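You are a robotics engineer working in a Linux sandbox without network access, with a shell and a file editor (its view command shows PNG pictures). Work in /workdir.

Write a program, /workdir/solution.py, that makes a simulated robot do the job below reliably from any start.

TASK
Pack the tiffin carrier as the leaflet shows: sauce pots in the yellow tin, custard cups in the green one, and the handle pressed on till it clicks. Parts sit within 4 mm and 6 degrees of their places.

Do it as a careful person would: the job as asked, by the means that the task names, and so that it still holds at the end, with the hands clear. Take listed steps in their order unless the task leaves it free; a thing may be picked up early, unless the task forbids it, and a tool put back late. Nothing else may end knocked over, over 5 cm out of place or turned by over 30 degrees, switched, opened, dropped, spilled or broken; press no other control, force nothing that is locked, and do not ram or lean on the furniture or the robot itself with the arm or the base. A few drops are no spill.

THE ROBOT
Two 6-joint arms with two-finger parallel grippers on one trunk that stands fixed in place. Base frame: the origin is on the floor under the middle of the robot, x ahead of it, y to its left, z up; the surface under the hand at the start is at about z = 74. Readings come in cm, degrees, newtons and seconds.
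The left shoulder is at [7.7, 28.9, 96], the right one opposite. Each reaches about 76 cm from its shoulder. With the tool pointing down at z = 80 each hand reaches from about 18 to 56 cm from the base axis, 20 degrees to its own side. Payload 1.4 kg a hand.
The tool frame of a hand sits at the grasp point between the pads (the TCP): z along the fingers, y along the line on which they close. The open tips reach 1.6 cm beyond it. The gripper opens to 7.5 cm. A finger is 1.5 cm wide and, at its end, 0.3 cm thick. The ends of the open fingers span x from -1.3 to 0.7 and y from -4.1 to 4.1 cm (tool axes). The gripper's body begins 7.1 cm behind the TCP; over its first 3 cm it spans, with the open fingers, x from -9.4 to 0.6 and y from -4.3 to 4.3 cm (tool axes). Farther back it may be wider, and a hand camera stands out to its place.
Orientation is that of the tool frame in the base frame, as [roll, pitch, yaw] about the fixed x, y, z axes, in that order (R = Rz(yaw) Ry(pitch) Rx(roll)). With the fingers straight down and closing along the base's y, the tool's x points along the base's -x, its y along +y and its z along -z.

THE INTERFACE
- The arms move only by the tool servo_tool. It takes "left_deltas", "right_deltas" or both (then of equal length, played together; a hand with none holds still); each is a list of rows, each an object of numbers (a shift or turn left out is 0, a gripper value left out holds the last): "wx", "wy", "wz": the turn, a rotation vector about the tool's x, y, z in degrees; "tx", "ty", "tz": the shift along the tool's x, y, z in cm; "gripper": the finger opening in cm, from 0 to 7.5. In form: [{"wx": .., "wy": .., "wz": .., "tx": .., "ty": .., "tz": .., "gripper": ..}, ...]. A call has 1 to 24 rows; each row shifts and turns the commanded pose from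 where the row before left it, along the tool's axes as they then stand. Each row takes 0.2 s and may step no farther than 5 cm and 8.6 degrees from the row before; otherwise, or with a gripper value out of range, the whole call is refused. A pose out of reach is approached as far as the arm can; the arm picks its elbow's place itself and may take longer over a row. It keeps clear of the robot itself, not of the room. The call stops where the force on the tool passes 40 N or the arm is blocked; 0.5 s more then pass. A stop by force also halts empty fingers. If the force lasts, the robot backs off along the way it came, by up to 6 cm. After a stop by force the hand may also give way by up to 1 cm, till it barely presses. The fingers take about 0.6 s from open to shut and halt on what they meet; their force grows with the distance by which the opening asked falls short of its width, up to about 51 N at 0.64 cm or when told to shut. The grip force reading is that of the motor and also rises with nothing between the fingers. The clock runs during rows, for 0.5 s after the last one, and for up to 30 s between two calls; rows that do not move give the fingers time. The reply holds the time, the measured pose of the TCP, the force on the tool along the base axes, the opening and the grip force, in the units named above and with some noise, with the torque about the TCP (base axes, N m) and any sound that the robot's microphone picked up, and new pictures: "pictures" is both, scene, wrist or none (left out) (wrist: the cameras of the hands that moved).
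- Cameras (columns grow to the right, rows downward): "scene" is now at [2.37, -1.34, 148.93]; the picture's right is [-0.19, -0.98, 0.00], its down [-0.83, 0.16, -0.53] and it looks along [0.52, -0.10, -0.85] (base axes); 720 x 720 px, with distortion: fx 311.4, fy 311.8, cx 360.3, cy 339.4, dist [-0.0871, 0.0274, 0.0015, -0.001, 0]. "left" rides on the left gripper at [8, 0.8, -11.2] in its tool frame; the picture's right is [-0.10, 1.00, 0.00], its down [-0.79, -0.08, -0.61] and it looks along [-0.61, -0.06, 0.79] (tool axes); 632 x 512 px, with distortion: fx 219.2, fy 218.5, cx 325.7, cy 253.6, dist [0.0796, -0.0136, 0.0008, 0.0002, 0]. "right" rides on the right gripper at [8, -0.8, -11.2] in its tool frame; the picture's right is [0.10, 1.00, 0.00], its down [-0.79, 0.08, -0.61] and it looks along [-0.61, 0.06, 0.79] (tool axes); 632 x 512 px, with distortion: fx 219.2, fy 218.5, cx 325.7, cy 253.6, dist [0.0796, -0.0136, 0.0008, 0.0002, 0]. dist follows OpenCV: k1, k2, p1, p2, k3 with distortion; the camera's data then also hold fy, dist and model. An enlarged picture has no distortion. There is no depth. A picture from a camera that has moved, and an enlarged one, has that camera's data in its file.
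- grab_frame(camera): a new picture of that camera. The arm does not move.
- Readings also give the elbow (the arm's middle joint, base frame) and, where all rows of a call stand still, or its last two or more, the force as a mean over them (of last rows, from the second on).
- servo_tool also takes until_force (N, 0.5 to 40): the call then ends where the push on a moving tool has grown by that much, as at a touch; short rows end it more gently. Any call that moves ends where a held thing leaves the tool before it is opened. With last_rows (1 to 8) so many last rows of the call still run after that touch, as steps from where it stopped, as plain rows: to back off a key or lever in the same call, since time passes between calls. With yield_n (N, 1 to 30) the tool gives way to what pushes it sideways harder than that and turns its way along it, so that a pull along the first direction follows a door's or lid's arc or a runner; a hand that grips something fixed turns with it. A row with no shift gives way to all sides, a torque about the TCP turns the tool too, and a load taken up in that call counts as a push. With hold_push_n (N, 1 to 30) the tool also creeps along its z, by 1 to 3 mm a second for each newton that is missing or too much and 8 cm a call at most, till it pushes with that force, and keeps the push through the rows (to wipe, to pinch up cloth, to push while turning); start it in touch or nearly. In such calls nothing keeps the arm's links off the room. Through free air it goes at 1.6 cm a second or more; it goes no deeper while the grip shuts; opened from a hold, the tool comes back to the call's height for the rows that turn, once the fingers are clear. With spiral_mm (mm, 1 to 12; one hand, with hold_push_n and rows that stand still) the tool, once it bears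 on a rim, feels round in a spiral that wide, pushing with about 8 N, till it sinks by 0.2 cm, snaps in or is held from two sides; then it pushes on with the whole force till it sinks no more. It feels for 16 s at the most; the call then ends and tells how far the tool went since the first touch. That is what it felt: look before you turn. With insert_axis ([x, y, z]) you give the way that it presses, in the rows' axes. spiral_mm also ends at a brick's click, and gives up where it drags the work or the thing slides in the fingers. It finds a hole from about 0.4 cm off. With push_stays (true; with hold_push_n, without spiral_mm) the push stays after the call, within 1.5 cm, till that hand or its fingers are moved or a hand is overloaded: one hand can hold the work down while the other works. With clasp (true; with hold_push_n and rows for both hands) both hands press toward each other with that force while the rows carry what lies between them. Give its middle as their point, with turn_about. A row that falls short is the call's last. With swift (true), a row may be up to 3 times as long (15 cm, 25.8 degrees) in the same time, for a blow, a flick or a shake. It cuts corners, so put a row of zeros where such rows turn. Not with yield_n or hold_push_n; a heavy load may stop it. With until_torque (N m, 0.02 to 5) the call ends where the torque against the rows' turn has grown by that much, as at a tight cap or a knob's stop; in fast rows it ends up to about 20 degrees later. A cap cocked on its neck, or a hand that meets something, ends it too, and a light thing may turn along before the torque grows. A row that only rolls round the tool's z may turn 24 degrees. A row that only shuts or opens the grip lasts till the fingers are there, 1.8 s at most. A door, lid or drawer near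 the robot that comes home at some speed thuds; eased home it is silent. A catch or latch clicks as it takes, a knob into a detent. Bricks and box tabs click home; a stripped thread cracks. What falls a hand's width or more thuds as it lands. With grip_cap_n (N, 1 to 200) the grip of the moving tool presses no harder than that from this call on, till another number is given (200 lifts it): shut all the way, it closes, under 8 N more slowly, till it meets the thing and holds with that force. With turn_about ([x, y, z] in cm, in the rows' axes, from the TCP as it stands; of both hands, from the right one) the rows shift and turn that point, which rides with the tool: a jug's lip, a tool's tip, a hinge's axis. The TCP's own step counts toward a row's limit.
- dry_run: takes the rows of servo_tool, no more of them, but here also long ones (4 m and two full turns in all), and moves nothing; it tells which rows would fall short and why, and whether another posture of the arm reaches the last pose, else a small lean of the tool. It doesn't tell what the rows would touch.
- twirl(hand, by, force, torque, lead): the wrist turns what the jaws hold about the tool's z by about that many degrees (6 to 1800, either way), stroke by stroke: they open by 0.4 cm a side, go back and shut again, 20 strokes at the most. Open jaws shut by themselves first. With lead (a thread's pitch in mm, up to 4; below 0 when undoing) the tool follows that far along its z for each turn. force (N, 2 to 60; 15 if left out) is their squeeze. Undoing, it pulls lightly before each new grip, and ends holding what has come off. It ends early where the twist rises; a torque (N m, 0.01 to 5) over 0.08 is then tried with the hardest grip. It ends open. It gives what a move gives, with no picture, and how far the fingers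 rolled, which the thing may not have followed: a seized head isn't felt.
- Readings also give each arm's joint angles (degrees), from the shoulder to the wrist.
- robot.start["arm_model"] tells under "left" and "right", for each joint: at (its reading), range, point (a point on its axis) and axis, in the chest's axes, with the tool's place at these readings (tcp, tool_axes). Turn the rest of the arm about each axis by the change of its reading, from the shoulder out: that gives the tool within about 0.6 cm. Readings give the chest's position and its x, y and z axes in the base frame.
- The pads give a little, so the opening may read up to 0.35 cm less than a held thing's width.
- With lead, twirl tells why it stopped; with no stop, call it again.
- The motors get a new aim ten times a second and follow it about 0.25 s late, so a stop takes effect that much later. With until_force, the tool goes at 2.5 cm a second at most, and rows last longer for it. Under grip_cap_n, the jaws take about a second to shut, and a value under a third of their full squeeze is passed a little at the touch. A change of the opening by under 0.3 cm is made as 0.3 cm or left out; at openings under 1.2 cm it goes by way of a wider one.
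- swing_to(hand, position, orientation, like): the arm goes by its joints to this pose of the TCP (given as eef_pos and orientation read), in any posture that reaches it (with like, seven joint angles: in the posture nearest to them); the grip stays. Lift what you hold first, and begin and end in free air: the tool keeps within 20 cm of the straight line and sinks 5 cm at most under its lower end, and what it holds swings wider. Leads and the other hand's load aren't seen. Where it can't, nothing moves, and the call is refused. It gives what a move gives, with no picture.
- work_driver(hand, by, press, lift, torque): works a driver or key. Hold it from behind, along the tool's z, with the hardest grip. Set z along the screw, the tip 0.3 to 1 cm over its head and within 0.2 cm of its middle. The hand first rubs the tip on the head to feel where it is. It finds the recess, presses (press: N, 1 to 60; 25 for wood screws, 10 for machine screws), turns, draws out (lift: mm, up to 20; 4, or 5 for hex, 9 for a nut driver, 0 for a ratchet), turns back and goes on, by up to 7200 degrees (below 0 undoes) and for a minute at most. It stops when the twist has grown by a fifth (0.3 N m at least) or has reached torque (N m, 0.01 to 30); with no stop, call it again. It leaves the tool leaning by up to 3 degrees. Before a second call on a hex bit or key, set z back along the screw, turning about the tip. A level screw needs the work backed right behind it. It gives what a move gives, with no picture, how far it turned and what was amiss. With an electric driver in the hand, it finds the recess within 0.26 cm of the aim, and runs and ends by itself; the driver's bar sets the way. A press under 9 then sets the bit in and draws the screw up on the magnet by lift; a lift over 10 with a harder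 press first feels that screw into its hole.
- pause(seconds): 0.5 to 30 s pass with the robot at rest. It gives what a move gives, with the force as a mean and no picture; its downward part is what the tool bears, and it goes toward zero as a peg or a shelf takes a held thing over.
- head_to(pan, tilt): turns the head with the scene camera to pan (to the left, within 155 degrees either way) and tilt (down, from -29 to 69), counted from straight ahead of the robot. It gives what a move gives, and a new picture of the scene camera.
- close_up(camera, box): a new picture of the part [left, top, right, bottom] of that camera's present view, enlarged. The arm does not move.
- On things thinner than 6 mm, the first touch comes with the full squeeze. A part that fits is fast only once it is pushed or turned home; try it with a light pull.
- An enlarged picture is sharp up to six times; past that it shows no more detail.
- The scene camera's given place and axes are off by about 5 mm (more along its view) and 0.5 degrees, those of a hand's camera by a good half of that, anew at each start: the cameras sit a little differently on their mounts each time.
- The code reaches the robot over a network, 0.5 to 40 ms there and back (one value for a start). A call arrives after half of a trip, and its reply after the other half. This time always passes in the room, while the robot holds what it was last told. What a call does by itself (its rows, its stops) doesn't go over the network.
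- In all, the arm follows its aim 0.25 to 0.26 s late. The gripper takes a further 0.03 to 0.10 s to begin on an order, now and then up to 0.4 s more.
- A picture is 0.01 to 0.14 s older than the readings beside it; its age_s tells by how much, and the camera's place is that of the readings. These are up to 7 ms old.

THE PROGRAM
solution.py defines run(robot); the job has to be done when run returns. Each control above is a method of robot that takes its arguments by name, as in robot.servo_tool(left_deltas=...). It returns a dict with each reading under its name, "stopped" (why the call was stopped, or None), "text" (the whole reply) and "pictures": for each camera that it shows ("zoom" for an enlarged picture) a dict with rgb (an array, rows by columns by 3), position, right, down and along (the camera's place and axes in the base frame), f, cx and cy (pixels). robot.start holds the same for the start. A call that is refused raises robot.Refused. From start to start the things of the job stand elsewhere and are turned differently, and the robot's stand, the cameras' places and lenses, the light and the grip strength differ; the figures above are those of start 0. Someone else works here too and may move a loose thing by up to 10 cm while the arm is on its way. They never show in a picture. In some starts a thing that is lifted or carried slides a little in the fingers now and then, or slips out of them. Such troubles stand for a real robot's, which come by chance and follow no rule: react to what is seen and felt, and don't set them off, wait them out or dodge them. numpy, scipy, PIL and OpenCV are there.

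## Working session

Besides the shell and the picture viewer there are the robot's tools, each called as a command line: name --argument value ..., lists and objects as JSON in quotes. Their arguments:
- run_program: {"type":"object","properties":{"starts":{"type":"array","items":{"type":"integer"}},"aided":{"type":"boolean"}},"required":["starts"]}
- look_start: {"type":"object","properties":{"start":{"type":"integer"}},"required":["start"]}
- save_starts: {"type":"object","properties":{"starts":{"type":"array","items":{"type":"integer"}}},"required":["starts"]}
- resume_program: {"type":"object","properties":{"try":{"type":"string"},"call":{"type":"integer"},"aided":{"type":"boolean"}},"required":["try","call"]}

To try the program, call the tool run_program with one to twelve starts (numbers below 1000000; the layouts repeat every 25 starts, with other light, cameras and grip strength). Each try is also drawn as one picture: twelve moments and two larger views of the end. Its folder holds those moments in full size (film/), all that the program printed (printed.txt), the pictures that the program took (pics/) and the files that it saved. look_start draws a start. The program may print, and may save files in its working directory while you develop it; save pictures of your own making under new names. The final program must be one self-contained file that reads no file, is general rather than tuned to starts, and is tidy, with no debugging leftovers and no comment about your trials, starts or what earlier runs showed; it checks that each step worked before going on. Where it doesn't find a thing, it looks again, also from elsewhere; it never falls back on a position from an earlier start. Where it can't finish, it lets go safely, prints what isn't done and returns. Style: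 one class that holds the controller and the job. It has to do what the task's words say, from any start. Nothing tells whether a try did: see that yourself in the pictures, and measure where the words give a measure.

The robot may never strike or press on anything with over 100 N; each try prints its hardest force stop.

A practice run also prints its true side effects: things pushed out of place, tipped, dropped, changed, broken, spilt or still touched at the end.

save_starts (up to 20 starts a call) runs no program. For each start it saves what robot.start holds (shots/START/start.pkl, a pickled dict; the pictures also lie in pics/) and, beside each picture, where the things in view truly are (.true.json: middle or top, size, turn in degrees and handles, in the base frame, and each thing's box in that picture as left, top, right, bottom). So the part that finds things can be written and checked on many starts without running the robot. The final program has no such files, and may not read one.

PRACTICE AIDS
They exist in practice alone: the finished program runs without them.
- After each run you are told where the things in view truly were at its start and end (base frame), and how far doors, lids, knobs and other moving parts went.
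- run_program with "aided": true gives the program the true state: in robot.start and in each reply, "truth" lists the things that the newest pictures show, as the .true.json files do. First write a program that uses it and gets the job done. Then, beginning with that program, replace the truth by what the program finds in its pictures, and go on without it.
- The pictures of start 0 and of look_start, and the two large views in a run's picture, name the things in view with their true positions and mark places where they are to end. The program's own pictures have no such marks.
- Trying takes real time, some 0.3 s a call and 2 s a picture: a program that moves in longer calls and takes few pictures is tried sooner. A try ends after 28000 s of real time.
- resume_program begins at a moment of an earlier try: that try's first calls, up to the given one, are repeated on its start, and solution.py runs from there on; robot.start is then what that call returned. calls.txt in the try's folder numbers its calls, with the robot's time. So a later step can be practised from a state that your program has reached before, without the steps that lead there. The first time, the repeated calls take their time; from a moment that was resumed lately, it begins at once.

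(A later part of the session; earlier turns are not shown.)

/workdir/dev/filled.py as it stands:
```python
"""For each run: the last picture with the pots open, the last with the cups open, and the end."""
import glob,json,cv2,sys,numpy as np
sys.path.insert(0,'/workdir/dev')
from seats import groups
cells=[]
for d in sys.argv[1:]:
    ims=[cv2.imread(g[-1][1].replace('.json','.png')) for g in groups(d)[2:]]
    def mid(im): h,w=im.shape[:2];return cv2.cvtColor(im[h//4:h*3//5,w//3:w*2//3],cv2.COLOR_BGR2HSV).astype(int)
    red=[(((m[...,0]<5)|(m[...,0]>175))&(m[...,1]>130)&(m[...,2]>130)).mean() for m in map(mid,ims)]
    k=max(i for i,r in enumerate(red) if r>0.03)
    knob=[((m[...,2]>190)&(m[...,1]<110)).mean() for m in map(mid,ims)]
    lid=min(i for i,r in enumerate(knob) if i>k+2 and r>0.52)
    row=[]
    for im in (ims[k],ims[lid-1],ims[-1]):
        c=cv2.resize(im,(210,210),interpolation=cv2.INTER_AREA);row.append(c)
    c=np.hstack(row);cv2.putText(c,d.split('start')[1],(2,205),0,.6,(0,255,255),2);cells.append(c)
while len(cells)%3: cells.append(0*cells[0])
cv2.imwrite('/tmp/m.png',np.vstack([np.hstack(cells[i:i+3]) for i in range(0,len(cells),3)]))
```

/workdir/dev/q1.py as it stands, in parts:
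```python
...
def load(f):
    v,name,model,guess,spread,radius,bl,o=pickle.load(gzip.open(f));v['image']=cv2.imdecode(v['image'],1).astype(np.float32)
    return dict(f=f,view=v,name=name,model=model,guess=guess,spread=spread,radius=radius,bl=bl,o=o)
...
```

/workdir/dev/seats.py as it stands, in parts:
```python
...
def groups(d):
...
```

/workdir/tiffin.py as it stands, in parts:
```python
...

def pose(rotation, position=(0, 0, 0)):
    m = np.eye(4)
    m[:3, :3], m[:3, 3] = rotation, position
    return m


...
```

View /tmp/m.png

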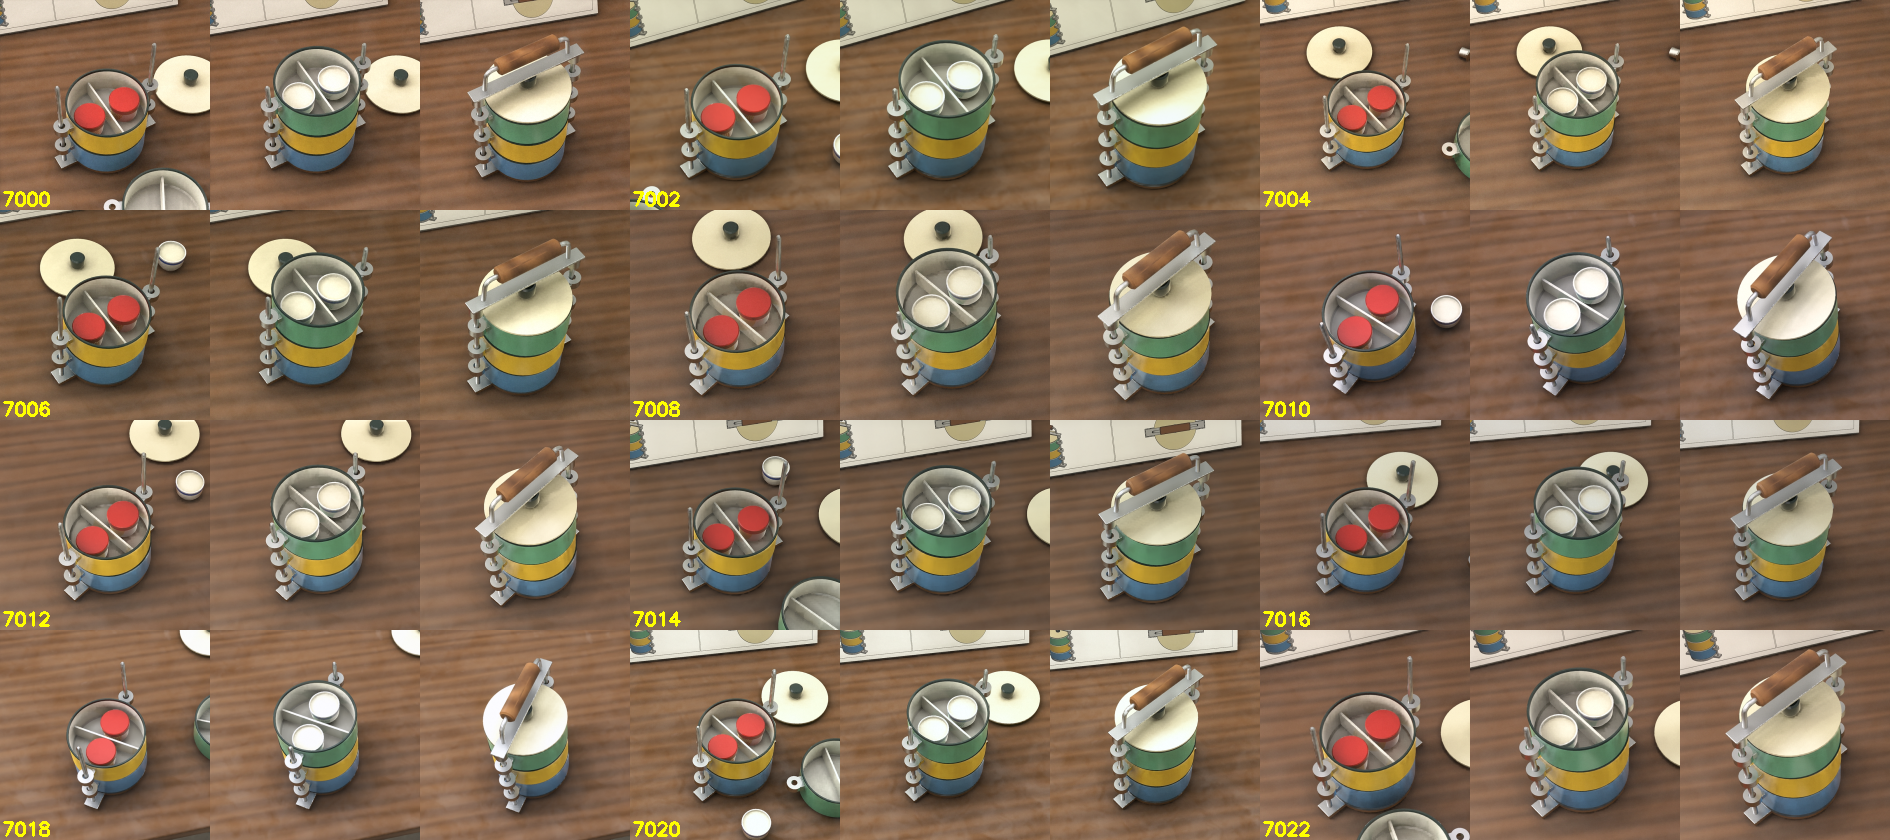

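View /workdir/runs/053_start7002/film.png

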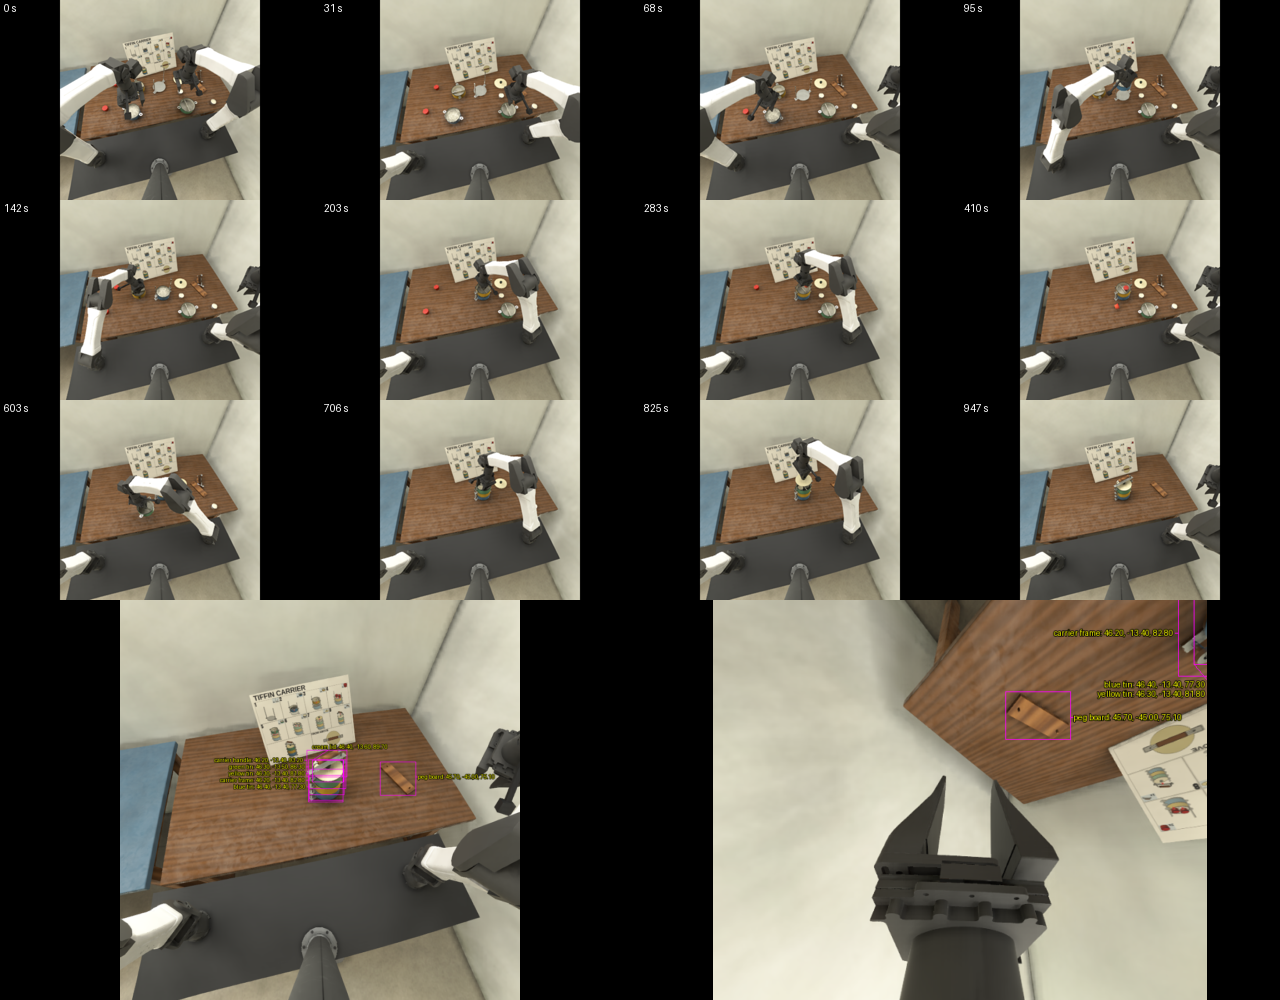

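```bash
cd /workdir; grep -v "servo_tool$\|close_up$" runs/053_start7002/calls.txt | cut -c1-170 | head; cat runs/053_start7002/printed.txt | cut -c1-200; cd dev; python3 play.py ../runs/053_start*
```

```text
1 1.1 s head_to
Trouble: the right arm was stopped: stopped in row 15 (right hand): the held thing left the tool; the commanded pose is now the measured one
Trouble: the right arm was stopped: row 1 (row 1: the arm would meet the robot's body; short by 0.6 cm and 0.0 degrees)
Trouble: the second cup is not where it was
Trouble: the second cup lies too askew in the fingers to be put in its place
The tiffin carrier is packed.
start7000 B18/0 Y9/1 p12/2 p13/1 G6/1 c4/0 c19/0 l20/0 h5/0 | tins 18 9 6
start7002 B13/0 Y16/3 p8/0 p3/7 G15/0 c4/0 c14/0 l31/0 h5/0 | tins 7 10 15
start7004 B8/0 Y11/2 p4/12 p13/1 G7/1 c17/0 c15/0 l16/0 h5/0 | tins 13 2 7
start7006 B11/0 Y12/1 p6/13 p9/8 G9/4 c!29/0 c2/0 l9/0 h9/0 | tins 4 4 9
start7008 B10/0 Y8/1 p13/8 p8/0 G11/1 c3/0 c4/0 l5/0 h7/0 | tins 3 5 11
start7010 B14/0 Y11/0 p13/3 p24/19 G2/2 c26/0 c14/0 l15/0 h3/0 | tins 18 10 2
start7012 B11/0 Y10/0 p4/1 p10/2 G2/2 c14/0 c11/0 l13/0 h8/0 | tins 11 11 2
start7014 B14/0 Y!13/4 p20/6 p11/1 G6/0 c16/0 c5/0 l6/0 h8/0 | tins 18 15 6
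start7016 B13/0 Y7/2 p13/5 p20/9 G4/2 c17/0 c4/0 l7/0 h7/0 | tins 15 7 4
start7018 B8/0 Y11/1 p20/8 p11/2 G7/1 c!34/0 c13/0 l6/0 h2/0 | tins 5 10 7
start7020 B11/0 Y15/1 p!33/1 p19/4 G15/2 c7/0 c21/0 l18/0 h8/0 | tins 13 15 15
start7022 B12/0 Y12/1 p24/0 p6/1 G11/2 c8/0 c14/0 l9/0 h11/0 | tins 9 11 11
```

run_program --starts '[8001,8003,8005,8007,8009,8011,8013,8015,8017,8019,8021,8023]'

```text
start 8001: the program ran to its end; ended at 707 s after 571 calls; force stops 0; side effects: none; picture: runs/054_start8001/film.png
truly, at the start (base frame, cm): carrier frame middle [44.2, -7.7, 82.8], turned 178.0 degrees; blue tin middle [32.9, 12.2, 76.5], turned 17.0 degrees; yellow tin middle [52.4, 11.8, 76.5], turned 76.0 degrees; green tin middle [34.0, -24.0, 76.5], turned -90.0 degrees; sauce pot middle [50.9, 27.8, 75.4], turned 101.0 degrees; sauce pot middle [50.9, 34.9, 75.4], turned -148.0 degrees; custard cup middle [31.6, -36.2, 75.3], turned 119.0 degrees; custard cup middle [24.2, -22.9, 75.3], turned 66.0 degrees; cream lid middle [49.3, -22.2, 75.6], turned 76.0 degrees; carrier handle middle [49.0, -45.9, 75.8], turned -105.0 degrees; peg board middle [51.9, -38.2, 75.1], turned -63.0 degrees
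truly, at the end (base frame, cm): carrier frame middle [42.4, -7.0, 82.8], turned 122.0 degrees; blue tin middle [42.5, -7.1, 77.3], turned -58.0 degrees; yellow tin middle [42.4, -7.1, 81.8], turned -58.0 degrees; green tin middle [42.4, -7.0, 86.3], turned -58.0 degrees; sauce pot middle [43.8, -9.3, 81.4], turned 133.0 degrees; sauce pot middle [41.0, -4.9, 81.4], turned 79.0 degrees; cream lid middle [42.3, -6.9, 89.7], turned 93.0 degrees; carrier handle middle [42.4, -7.0, 93.2], turned 122.0 degrees
The tiffin carrier is packed.

start 8003: the program ran to its end; ended at 834 s after 622 calls; force stops 0; side effects: none; picture: runs/054_start8003/film.png
truly, at the start (base frame, cm): carrier frame middle [40.0, -18.0, 82.8], turned -169.0 degrees; blue tin middle [39.2, 0.3, 76.5], turned 70.0 degrees; yellow tin middle [58.5, 0.2, 76.5], turned 36.0 degrees; green tin middle [36.3, -36.0, 76.5], turned -27.0 degrees; sauce pot middle [35.6, 18.4, 75.4], turned -108.0 degrees; sauce pot middle [56.3, 13.8, 75.4], turned 176.0 degrees; custard cup middle [67.4, -58.0, 75.3], turned -8.0 degrees; custard cup middle [42.2, -58.9, 75.3], turned 46.0 degrees; cream lid middle [58.8, -27.1, 75.6], turned -35.0 degrees; carrier handle middle [47.7, -61.3, 74.9], turned 91.0 degrees; peg board middle [57.0, -46.0, 75.1], turned -90.0 degrees; copper cooler middle [37.0, 75.6, 79.1], turned -90.0 degrees
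truly, at the end (base frame, cm): carrier frame middle [45.1, -15.4, 82.8], turned 109.0 degrees; blue tin middle [45.2, -15.5, 77.3], turned 109.0 degrees; yellow tin middle [45.1, -15.5, 81.8], turned 109.0 degrees; green tin middle [45.2, -15.5, 86.3], turned -71.0 degrees; sauce pot middle [44.2, -13.2, 81.4], turned 61.0 degrees; cream lid middle [45.2, -15.6, 89.7], turned -16.0 degrees; carrier handle middle [45.1, -15.4, 93.2], turned 110.0 degrees
The tiffin carrier is packed.

start 8005: the program ran to its end; ended at 696 s after 572 calls; force stops 0; side effects: none; picture: runs/054_start8005/film.png
truly, at the start (base frame, cm): carrier frame middle [37.6, -11.2, 82.8], turned 82.0 degrees; blue tin middle [38.6, 17.0, 76.5], turned -101.0 degrees; yellow tin middle [56.0, 5.0, 76.5], turned 118.0 degrees; green tin middle [36.8, -31.1, 76.5], turned -126.0 degrees; sauce pot middle [31.7, 34.0, 75.4], turned 178.0 degrees; sauce pot middle [50.3, 21.4, 75.4], turned -131.0 degrees; custard cup middle [54.9, -13.1, 75.3], turned -73.0 degrees; custard cup middle [31.4, -51.2, 75.3], turned -122.0 degrees; cream lid middle [54.9, -25.5, 75.6], turned 80.0 degrees; carrier handle middle [53.3, -48.8, 74.9], turned 177.0 degrees; peg board middle [57.0, -36.0, 75.1], turned -90.0 degrees
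truly, at the end (base frame, cm): carrier frame middle [42.6, -9.4, 82.8], turned 121.0 degrees; blue tin middle [42.5, -9.5, 77.3], turned -59.0 degrees; yellow tin middle [42.6, -9.4, 81.8], turned 121.0 degrees; green tin middle [42.6, -9.5, 86.3], turned -59.0 degrees; sauce pot middle [43.8, -11.8, 81.4], turned -116.0 degrees; custard cup middle [41.2, -7.3, 85.8], turned -41.0 degrees; cream lid middle [42.5, -9.5, 89.7], turned 111.0 degrees; carrier handle middle [42.6, -9.4, 93.2], turned 121.0 degrees
Trouble: the left arm was stopped: stopped in row 10 (left hand): the held thing left the tool; the commanded pose is now the measured one
The tiffin carrier is packed.

start 8007: the program ran to its end; ended at 684 s after 544 calls; force stops 0; side effects: none; picture: runs/054_start8007/film.png
truly, at the start (base frame, cm): carrier frame middle [48.0, -5.0, 82.8], turned -90.0 degrees; blue tin middle [41.9, 15.2, 76.5], turned 89.0 degrees; yellow tin middle [60.1, 35.1, 76.5], turned 147.0 degrees; green tin middle [35.1, -10.0, 76.5], turned -88.0 degrees; sauce pot middle [40.7, 41.2, 75.4], turned -179.0 degrees; sauce pot middle [33.0, 29.5, 75.4], turned -143.0 degrees; custard cup middle [38.9, -30.7, 75.3], turned -18.0 degrees; custard cup middle [48.9, -48.7, 75.3], turned -162.0 degrees; cream lid middle [51.8, -21.4, 75.6], turned 91.0 degrees; carrier handle middle [63.0, -47.8, 75.5], turned -61.0 degrees; peg board middle [62.6, -38.9, 75.1], turned -128.0 degrees
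truly, at the end (base frame, cm): carrier frame middle [48.2, -5.6, 82.8], turned -60.0 degrees; blue tin middle [48.2, -5.7, 77.3], turned 120.0 degrees; yellow tin middle [48.2, -5.7, 81.8], turned 120.0 degrees; green tin middle [48.2, -5.7, 86.3], turned -60.0 degrees; sauce pot middle [46.9, -3.4, 81.4], turned -14.0 degrees; sauce pot middle [49.5, -8.0, 81.4], turned -142.0 degrees; custard cup middle [49.4, -8.2, 85.8], turned 27.0 degrees; custard cup middle [46.7, -3.2, 85.8], turned -27.0 degrees; cream lid middle [48.3, -5.8, 89.7], turned 106.0 degrees; carrier handle middle [48.2, -5.6, 93.2], turned 120.0 degrees
The tiffin carrier is packed.

start 8009: the program ran to its end; ended at 669 s after 567 calls; force stops 0; side effects: none; picture: runs/054_start8009/film.png
truly, at the start (base frame, cm): carrier frame middle [41.7, -13.8, 82.8], turned 150.0 degrees; blue tin middle [33.4, 7.6, 76.5], turned -9.0 degrees; yellow tin middle [50.6, 6.0, 76.5], turned -93.0 degrees; green tin middle [33.1, -34.5, 76.5], turned 83.0 degrees; sauce pot middle [33.2, 22.3, 75.4], turned 123.0 degrees; sauce pot middle [43.1, 19.4, 75.4], turned 161.0 degrees; custard cup middle [35.9, -61.9, 75.3], turned -74.0 degrees; custard cup middle [27.1, -48.1, 75.3], turned 168.0 degrees; cream lid middle [47.4, -33.0, 75.6], turned -80.0 degrees; carrier handle middle [63.2, -41.1, 75.3], turned -80.0 degrees; peg board middle [54.1, -48.1, 75.1], turned -90.0 degrees
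truly, at the end (base frame, cm): carrier frame middle [44.4, -12.8, 82.8], turned 114.0 degrees; blue tin middle [44.5, -12.7, 77.3], turned -66.0 degrees; yellow tin middle [44.4, -12.8, 81.8], turned -65.0 degrees; green tin middle [44.3, -12.8, 86.3], turned 115.0 degrees; sauce pot middle [45.5, -15.2, 81.4], turned 98.0 degrees; sauce pot middle [43.2, -10.4, 81.4], turned -14.0 degrees; cream lid middle [44.2, -13.0, 89.7], turned -56.0 degrees; carrier handle middle [44.4, -12.8, 93.2], turned 114.0 degrees
Trouble: the left arm was stopped: stopped in row 22 (left hand): the held thing left the tool; the commanded pose is now the measured one
The tiffin carrier is packed.

start 8011: the program ran to its end; ended at 749 s after 596 calls; force stops 0; side effects: none; picture: runs/054_start8011/film.png
truly, at the start (base frame, cm): carrier frame middle [36.8, 1.3, 82.8], turned -10.0 degrees; blue tin middle [36.9, 23.7, 76.5], turned 4.0 degrees; yellow tin middle [55.2, 15.2, 76.5], turned 67.0 degrees; green tin middle [33.2, -19.3, 76.5], turned -101.0 degrees; sauce pot middle [25.9, 39.7, 75.4], turned -177.0 degrees; sauce pot middle [41.8, 41.7, 75.4], turned 26.0 degrees; custard cup middle [29.2, -43.0, 75.3], turned -82.0 degrees; custard cup middle [48.7, -41.2, 75.3], turned 42.0 degrees; cream lid middle [57.4, -18.7, 75.6], turned 134.0 degrees; carrier handle middle [56.3, -3.0, 74.9], turned 4.0 degrees; peg board middle [52.0, -31.0, 75.1], turned -90.0 degrees
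truly, at the end (base frame, cm): carrier frame middle [37.0, -0.7, 82.8], turned -47.0 degrees; blue tin middle [37.0, -0.6, 77.3], turned -47.0 degrees; yellow tin middle [37.0, -0.7, 81.8], turned 133.0 degrees; green tin middle [37.1, -0.8, 86.3], turned -47.0 degrees; sauce pot middle [35.1, 1.3, 81.4], turned 77.0 degrees; sauce pot middle [38.9, -2.6, 81.4], turned 86.0 degrees; custard cup middle [38.9, -2.8, 85.8], turned 82.0 degrees; custard cup middle [35.3, 1.1, 85.8], turned 57.0 degrees; cream lid middle [37.2, -0.9, 89.7], turned 163.0 degrees; carrier handle middle [37.0, -0.7, 93.2], turned 133.0 degrees
Trouble: the handle is not where it was
Trouble: no grasp brings the handle to its place
Trouble: no grasp brings the handle to its place
The tiffin carrier is packed.

start 8013: the program ran to its end; ended at 741 s after 588 calls; force stops 0; side effects: none; picture: runs/054_start8013/film.png
truly, at the start (base frame, cm): carrier frame middle [32.7, -0.3, 82.8], turned 123.0 degrees; blue tin middle [29.9, 27.1, 76.5], turned -80.0 degrees; yellow tin middle [48.9, 27.5, 76.5], turned -115.0 degrees; green tin middle [33.2, -21.7, 76.5], turned -66.0 degrees; sauce pot middle [46.2, 46.8, 75.4], turned 32.0 degrees; sauce pot middle [30.7, 43.0, 75.4], turned -62.0 degrees; custard cup middle [52.1, -41.9, 75.3], turned 14.0 degrees; custard cup middle [62.7, -35.3, 75.3], turned -17.0 degrees; cream lid middle [51.1, -3.4, 75.6], turned -34.0 degrees; carrier handle middle [42.7, -40.7, 74.9], turned 46.0 degrees; peg board middle [52.0, -26.0, 75.1], turned -90.0 degrees
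truly, at the end (base frame, cm): carrier frame middle [36.7, -0.3, 82.8], turned 135.0 degrees; blue tin middle [36.8, -0.3, 77.3], turned -45.0 degrees; yellow tin middle [36.8, -0.2, 81.8], turned 135.0 degrees; green tin middle [36.8, -0.3, 86.3], turned -45.0 degrees; sauce pot middle [38.6, -2.0, 81.4], turned 107.0 degrees; sauce pot middle [35.1, 1.4, 81.4], turned -135.0 degrees; custard cup middle [38.7, -2.2, 85.8], turned 89.0 degrees; custard cup middle [34.9, 1.5, 85.8], turned -52.0 degrees; cream lid middle [36.8, -0.4, 89.7], turned -20.0 degrees; carrier handle middle [36.7, -0.3, 93.2], turned 135.0 degrees
Trouble: the right arm was stopped: stopped in row 9 (right hand): the held thing left the tool; the commanded pose is now the measured one
The tiffin carrier is packed.

start 8015: the program ran to its end; ended at 610 s after 514 calls; force stops 0; side effects: none; picture: runs/054_start8015/film.png
truly, at the start (base frame, cm): carrier frame middle [35.0, -2.5, 82.8], turned 85.0 degrees; blue tin middle [39.2, 20.2, 76.5], turned -96.0 degrees; yellow tin middle [61.5, 39.0, 76.5], turned -114.0 degrees; green tin middle [38.0, -21.4, 76.5], turned 163.0 degrees; sauce pot middle [57.9, 15.5, 75.4], turned -118.0 degrees; sauce pot middle [59.0, 4.6, 75.4], turned 123.0 degrees; custard cup middle [53.7, -51.3, 75.4], turned -67.0 degrees; custard cup middle [31.7, -38.2, 75.3], turned -105.0 degrees; cream lid middle [55.2, -21.9, 75.6], turned -12.0 degrees; carrier handle middle [58.4, -42.7, 74.9], turned -144.0 degrees; peg board middle [50.1, -38.5, 75.1], turned -64.0 degrees
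truly, at the end (base frame, cm): carrier frame middle [38.4, -1.7, 82.8], turned 133.0 degrees; blue tin middle [38.5, -1.6, 77.3], turned -47.0 degrees; yellow tin middle [38.4, -1.7, 81.8], turned 133.0 degrees; green tin middle [38.4, -1.6, 86.3], turned 134.0 degrees; sauce pot middle [36.6, 0.1, 81.4], turned -164.0 degrees; sauce pot middle [40.1, -3.6, 81.4], turned 91.0 degrees; custard cup middle [40.3, -3.6, 85.8], turned -23.0 degrees; custard cup middle [36.6, 0.3, 85.8], turned -135.0 degrees; cream lid middle [38.5, -1.5, 89.7], turned 17.0 degrees; carrier handle middle [38.4, -1.7, 93.2], turned 133.0 degrees; peg board middle [50.1, -38.5, 75.1], turned -64.0 degrees
The tiffin carrier is packed.

start 8017: the program ran to its end; ended at 708 s after 575 calls; force stops 0; side effects: none; picture: runs/054_start8017/film.png
truly, at the start (base frame, cm): carrier frame middle [48.0, -10.0, 82.8], turned -90.0 degrees; blue tin middle [37.2, 10.1, 76.5], turned -130.0 degrees; yellow tin middle [56.2, 8.3, 76.5], turned 176.0 degrees; green tin middle [37.9, -29.9, 76.5], turned 119.0 degrees; sauce pot middle [47.5, 26.4, 75.4], turned 100.0 degrees; sauce pot middle [62.0, 25.2, 75.4], turned -110.0 degrees; custard cup middle [43.9, -59.7, 75.3], turned 144.0 degrees; custard cup middle [44.9, -51.8, 75.3], turned -151.0 degrees; cream lid middle [54.5, -28.4, 75.6], turned 88.0 degrees; carrier handle middle [62.6, -53.9, 75.6], turned -80.0 degrees; peg board middle [62.3, -44.4, 75.1], turned -117.0 degrees
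truly, at the end (base frame, cm): carrier frame middle [44.2, -11.0, 82.8], turned -64.0 degrees; blue tin middle [44.3, -11.1, 77.3], turned -64.0 degrees; yellow tin middle [44.3, -11.1, 81.8], turned 117.0 degrees; green tin middle [44.3, -11.1, 86.3], turned 117.0 degrees; sauce pot middle [43.1, -8.7, 81.4], turned 97.0 degrees; cream lid middle [44.1, -11.1, 89.7], turned 114.0 degrees; carrier handle middle [44.2, -11.0, 93.2], turned 117.0 degrees
The tiffin carrier is packed.

start 8019: the program ran to its end; ended at 627 s after 543 calls; force stops 0; side effects: none; picture: runs/054_start8019/film.png
truly, at the start (base frame, cm): carrier frame middle [43.0, -0.2, 82.8], turned 123.0 degrees; blue tin middle [38.3, 21.0, 76.5], turned -86.0 degrees; yellow tin middle [54.9, 40.2, 76.5], turned 17.0 degrees; green tin middle [36.8, -19.8, 76.5], turned -6.0 degrees; sauce pot middle [35.2, 33.9, 75.4], turned 172.0 degrees; sauce pot middle [58.6, 12.8, 75.4], turned 91.0 degrees; custard cup middle [47.4, -34.6, 75.3], turned -13.0 degrees; custard cup middle [48.0, -44.0, 75.3], turned -114.0 degrees; cream lid middle [61.6, -1.9, 75.6], turned 163.0 degrees; carrier handle middle [35.1, -31.2, 74.9], turned -161.0 degrees; peg board middle [57.0, -26.0, 75.1], turned -90.0 degrees
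truly, at the end (base frame, cm): carrier frame middle [39.9, -4.9, 82.8], turned 125.0 degrees; blue tin middle [39.9, -5.0, 77.3], turned -55.0 degrees; yellow tin middle [40.0, -5.0, 81.8], turned -55.0 degrees; green tin middle [40.0, -5.0, 86.3], turned -55.0 degrees; sauce pot middle [38.5, -2.8, 81.4], turned 102.0 degrees; sauce pot middle [41.5, -7.2, 81.4], turned 121.0 degrees; custard cup middle [38.3, -2.7, 85.8], turned -83.0 degrees; custard cup middle [41.5, -6.9, 85.8], turned -35.0 degrees; cream lid middle [40.1, -5.0, 89.7], turned 139.0 degrees; carrier handle middle [39.9, -4.9, 93.2], turned 125.0 degrees
The tiffin carrier is packed.

start 8021: the program ran to its end; ended at 719 s after 598 calls; force stops 0; side effects: none; picture: runs/054_start8021/film.png
truly, at the start (base frame, cm): carrier frame middle [38.0, -4.2, 82.8], turned 158.0 degrees; blue tin middle [39.8, 21.1, 76.5], turned 108.0 degrees; yellow tin middle [58.6, 17.1, 76.5], turned -91.0 degrees; green tin middle [59.6, -2.3, 76.5], turned -171.0 degrees; sauce pot middle [67.0, 34.8, 75.4], turned 44.0 degrees; sauce pot middle [44.7, 37.4, 75.4], turned 170.0 degrees; custard cup middle [33.8, -44.4, 75.3], turned 63.0 degrees; custard cup middle [42.8, -32.4, 75.3], turned -120.0 degrees; cream lid middle [50.6, -52.1, 75.6], turned 132.0 degrees; carrier handle middle [39.5, -13.6, 74.9], turned -23.0 degrees; peg board middle [57.0, -36.0, 75.1], turned -90.0 degrees
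truly, at the end (base frame, cm): carrier frame middle [39.3, -1.5, 82.8], turned 129.0 degrees; blue tin middle [39.4, -1.6, 77.3], turned 129.0 degrees; yellow tin middle [39.5, -1.6, 81.8], turned -51.0 degrees; green tin middle [39.5, -1.6, 86.3], turned 129.0 degrees; sauce pot middle [41.3, -3.7, 81.4], turned 23.0 degrees; sauce pot middle [37.8, 0.5, 81.4], turned 104.0 degrees; cream lid middle [39.6, -1.6, 89.7], turned -159.0 degrees; carrier handle middle [39.3, -1.5, 93.2], turned 130.0 degrees
Trouble: the second pot has slid too far in the fingers
Trouble: the second pot is not where it was
The tiffin carrier is packed.

start 8023: the program ran to its end; ended at 739 s after 597 calls; force stops 0; side effects: none; picture: runs/054_start8023/film.png
truly, at the start (base frame, cm): carrier frame middle [50.7, -6.6, 82.8], turned -93.0 degrees; blue tin middle [27.2, 19.6, 76.5], turned 89.0 degrees; yellow tin middle [55.3, 14.0, 76.5], turned -83.0 degrees; green tin middle [27.4, -35.1, 76.5], turned -90.0 degrees; sauce pot middle [31.6, -1.6, 75.4], turned -9.0 degrees; sauce pot middle [45.0, 17.6, 75.4], turned -177.0 degrees; custard cup middle [40.0, -13.7, 75.3], turned -82.0 degrees; custard cup middle [38.7, -31.8, 75.3], turned 138.0 degrees; cream lid middle [52.1, -24.3, 75.6], turned -134.0 degrees; carrier handle middle [58.6, -48.5, 75.7], turned -41.0 degrees; peg board middle [57.1, -43.7, 75.1], turned -88.0 degrees
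truly, at the end (base frame, cm): carrier frame middle [42.6, -4.0, 82.8], turned -54.0 degrees; blue tin middle [42.5, -3.9, 77.3], turned 126.0 degrees; yellow tin middle [42.5, -3.9, 81.8], turned -54.0 degrees; green tin middle [42.4, -4.0, 86.3], turned -54.0 degrees; sauce pot middle [44.2, -6.2, 81.4], turned -19.0 degrees; sauce pot middle [40.9, -1.8, 81.4], turned 10.0 degrees; custard cup middle [44.1, -6.2, 85.8], turned -63.0 degrees; custard cup middle [40.9, -1.9, 85.8], turned -80.0 degrees; cream lid middle [42.4, -3.9, 89.7], turned -93.0 degrees; carrier handle middle [42.6, -4.0, 93.2], turned 126.0 degrees
The tiffin carrier is packed.
```

```bash
cd /workdir; python3 dev/filled.py runs/054_start*; cd dev; python3 play.py ../runs/054_start*
```

```text
start8001 B11/0 Y12/2 p16/0 p15/1 G2/3 c16/0 c6/0 l11/0 h6/0 | tins 12 12 2
start8003 B11/0 Y8/1 p22/0 p7/10 G11/4 c12/0 c14/0 l24/0 h5/0 | tins 9 1 11
start8005 B11/0 Y8/2 p13/2 | tins 12 10
start8007 B21/0 Y15/0 p7/9 p0/7 G13/0 c26/0 c12/0 l26/0 h16/0 | tins 13 8 13
start8009 B15/0 Y12/1 p10/0 p8/11 G9/2 c12/0 c4/0 l19/0 h6/0 | tins 14 4 9
start8011 B14/0 Y9/0 p16/11 p9/0 G6/1 c16/0 c12/0 l20/0 h1/0 | tins 19 6 6
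start8013 B14/0 Y11/1 p27/1 p11/0 G13/0 c13/0 c17/0 l20/0 h4/0 | tins 14 10 13
start8015 B13/0 Y4/1 p15/0 p14/3 G13/0 c10/0 c8/0 l27/0 h5/0 | tins 14 3 13
start8017 B9/0 Y3/1 p6/8 p6/3 G8/3 c15/0 c14/0 l9/0 h7/0 | tins 12 7 8
start8019 B9/0 Y9/1 p9/0 p6/1 G8/2 c16/0 c8/0 l22/0 h2/0 | tins 10 10 8
start8021 B12/0 Y11/1 p!38/1 p25/5 G16/1 c13/0 c10/0 l28/0 h2/0 | tins 15 15 16
start8023 B15/0 Y7/1 p4/1 p14/4 G7/1 c2/0 c6/0 l20/0 h12/0 | tins 19 9 7
```

View /tmp/m.png

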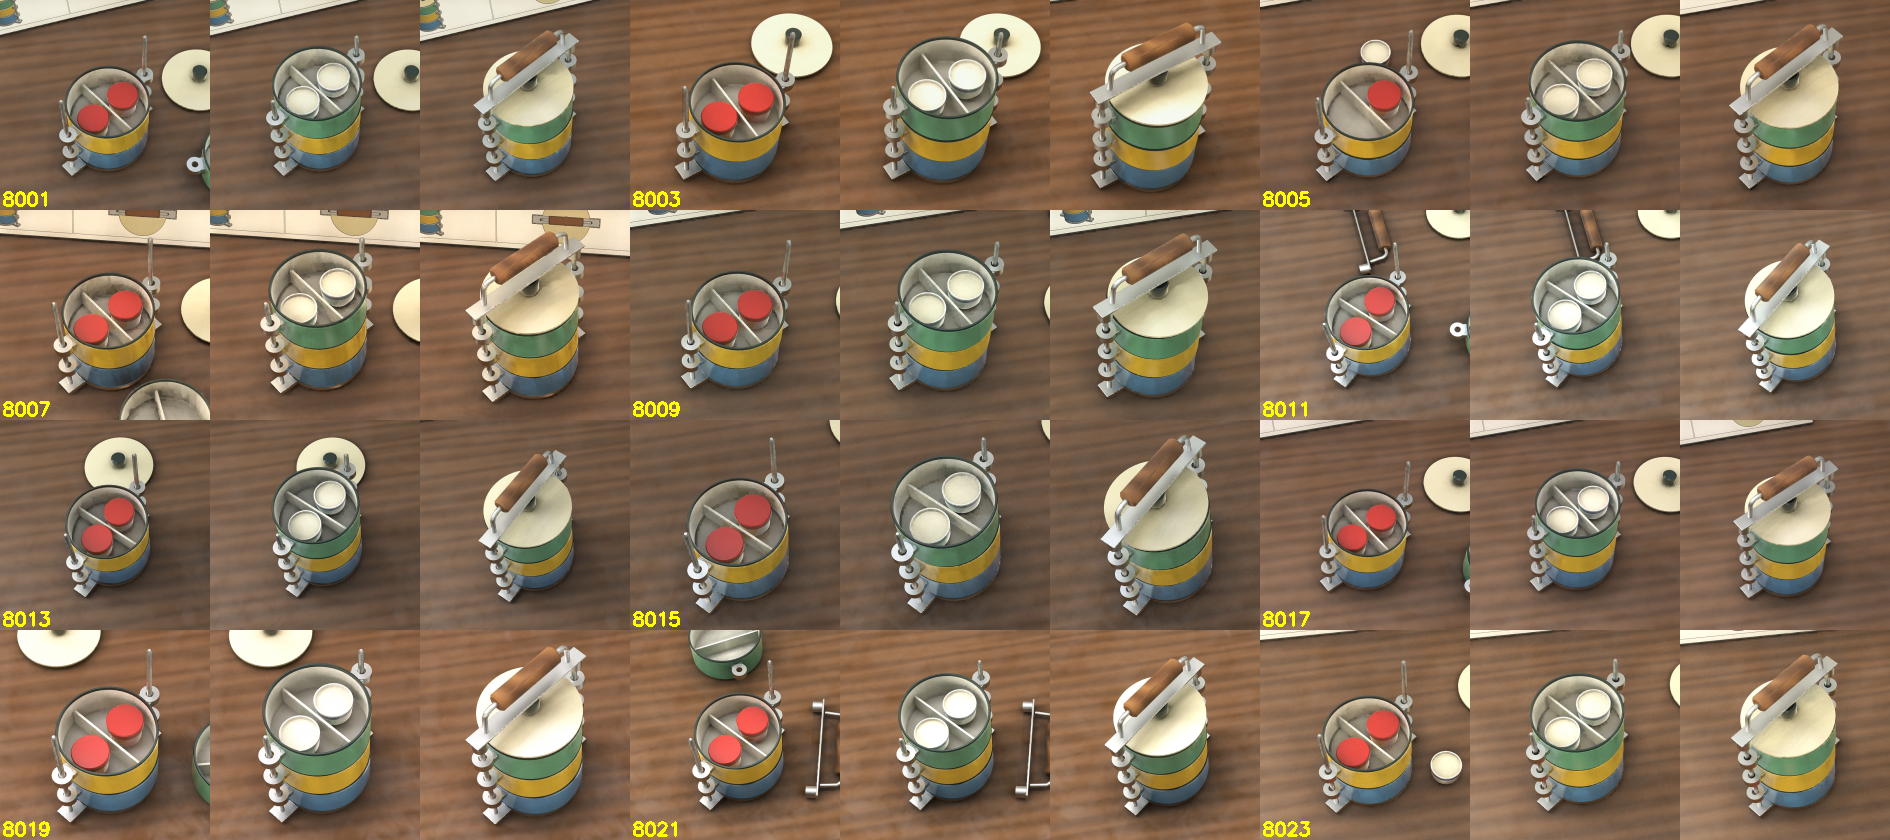

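View /workdir/runs/054_start8011/film.png

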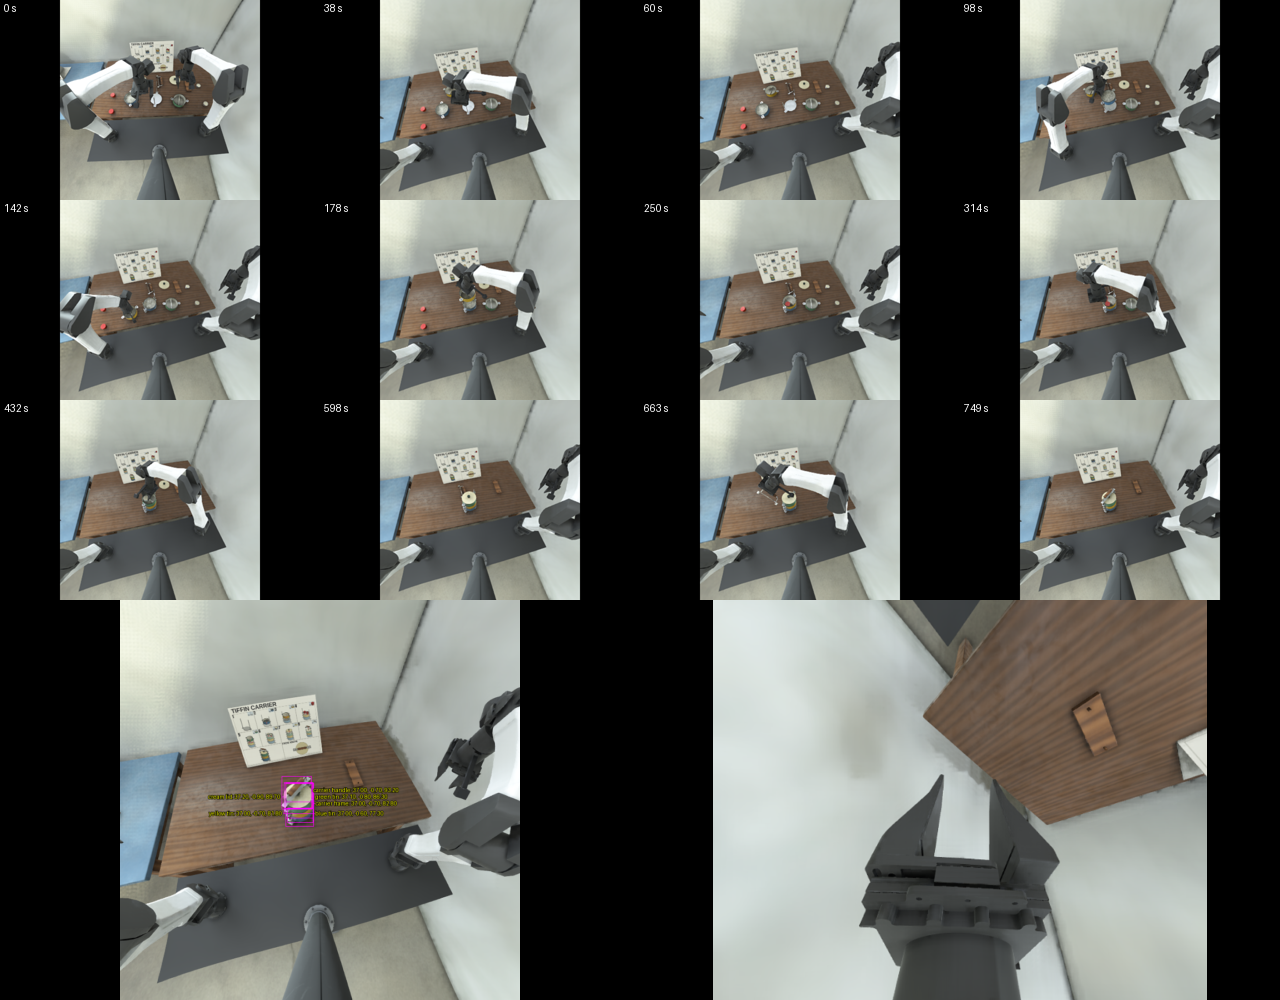

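```bash
cd /workdir/dev; python3 - <<'E'
from seats import *
d='../runs/054_start8005'
gs=groups(d);print([(g[0][0],len(g)) for g in gs])
ims=[]
for g in gs[2:]:
    c=cv2.resize(cv2.imread(g[-1][1].replace('.json','.png')),(300,300),interpolation=cv2.INTER_AREA);cv2.putText(c,str(g[-1][0]),(2,295),0,.8,(0,255,255),2);ims.append(c)
while len(ims)%5: ims.append(0*ims[0])
cv2.imwrite('/tmp/m.png',np.vstack([np.hstack(ims[i:i+5]) for i in range(0,len(ims),5)]))
E
```

```text
[(5, 8), (17, 7), (25, 4), (58, 4), (86, 4), (155, 4), (204, 4), (236, 4), (278, 4), (307, 4), (349, 3), (407, 4), (442, 4), (484, 4), (530, 4), (589, 3), (618, 3)]
```

View /tmp/m.png

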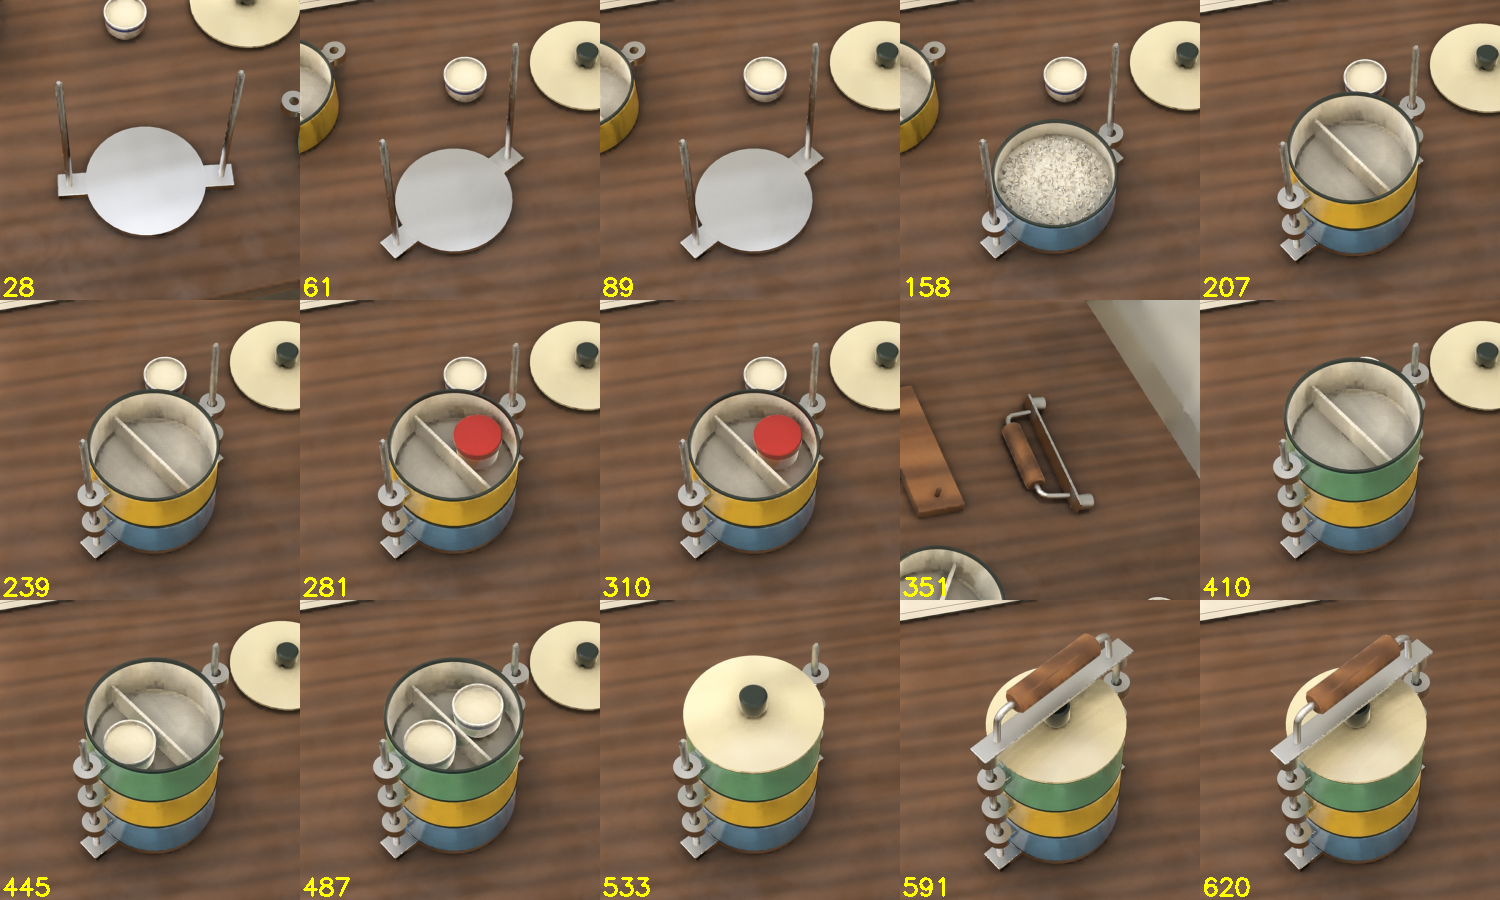

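```bash
cd /workdir/dev; python3 - <<'E'
from dbg import *
import glob
ims=[]
for z in sorted(glob.glob('../runs/054_start8005/pics/*_zoom.png')):
    n=int(z.split('/')[-1].split('_')[0])
    if 345<=n<=372:
        j=json.load(open(z[:-4]+'.json'));print(n,round(j['f']),np.round(j['position']))
        c=cv2.resize(cv2.imread(z),(375,375),interpolation=cv2.INTER_AREA);cv2.putText(c,str(n),(2,370),0,.8,(0,255,255),2);ims.append(c)
ims=ims[:8]
while len(ims)%4: ims.append(0*ims[0])
cv2.imwrite('/tmp/m.png',np.vstack([np.hstack(ims[i:i+4]) for i in range(0,len(ims),4)]))
E
```

```text
349 797 [  2.  -1. 149.]
350 806 [  2.  -1. 149.]
351 2098 [  2.  -1. 149.]
353 2203 [  2.  -1. 149.]
356 574 [ 28. -25.  92.]
358 581 [ 27. -25.  89.]
360 499 [ 28. -25.  86.]
364 438 [ 27. -25.  88.]
368 2200 [  2.  -1. 149.]
369 439 [ 32. -16. 104.]
370 631 [ 32. -16. 104.]
```

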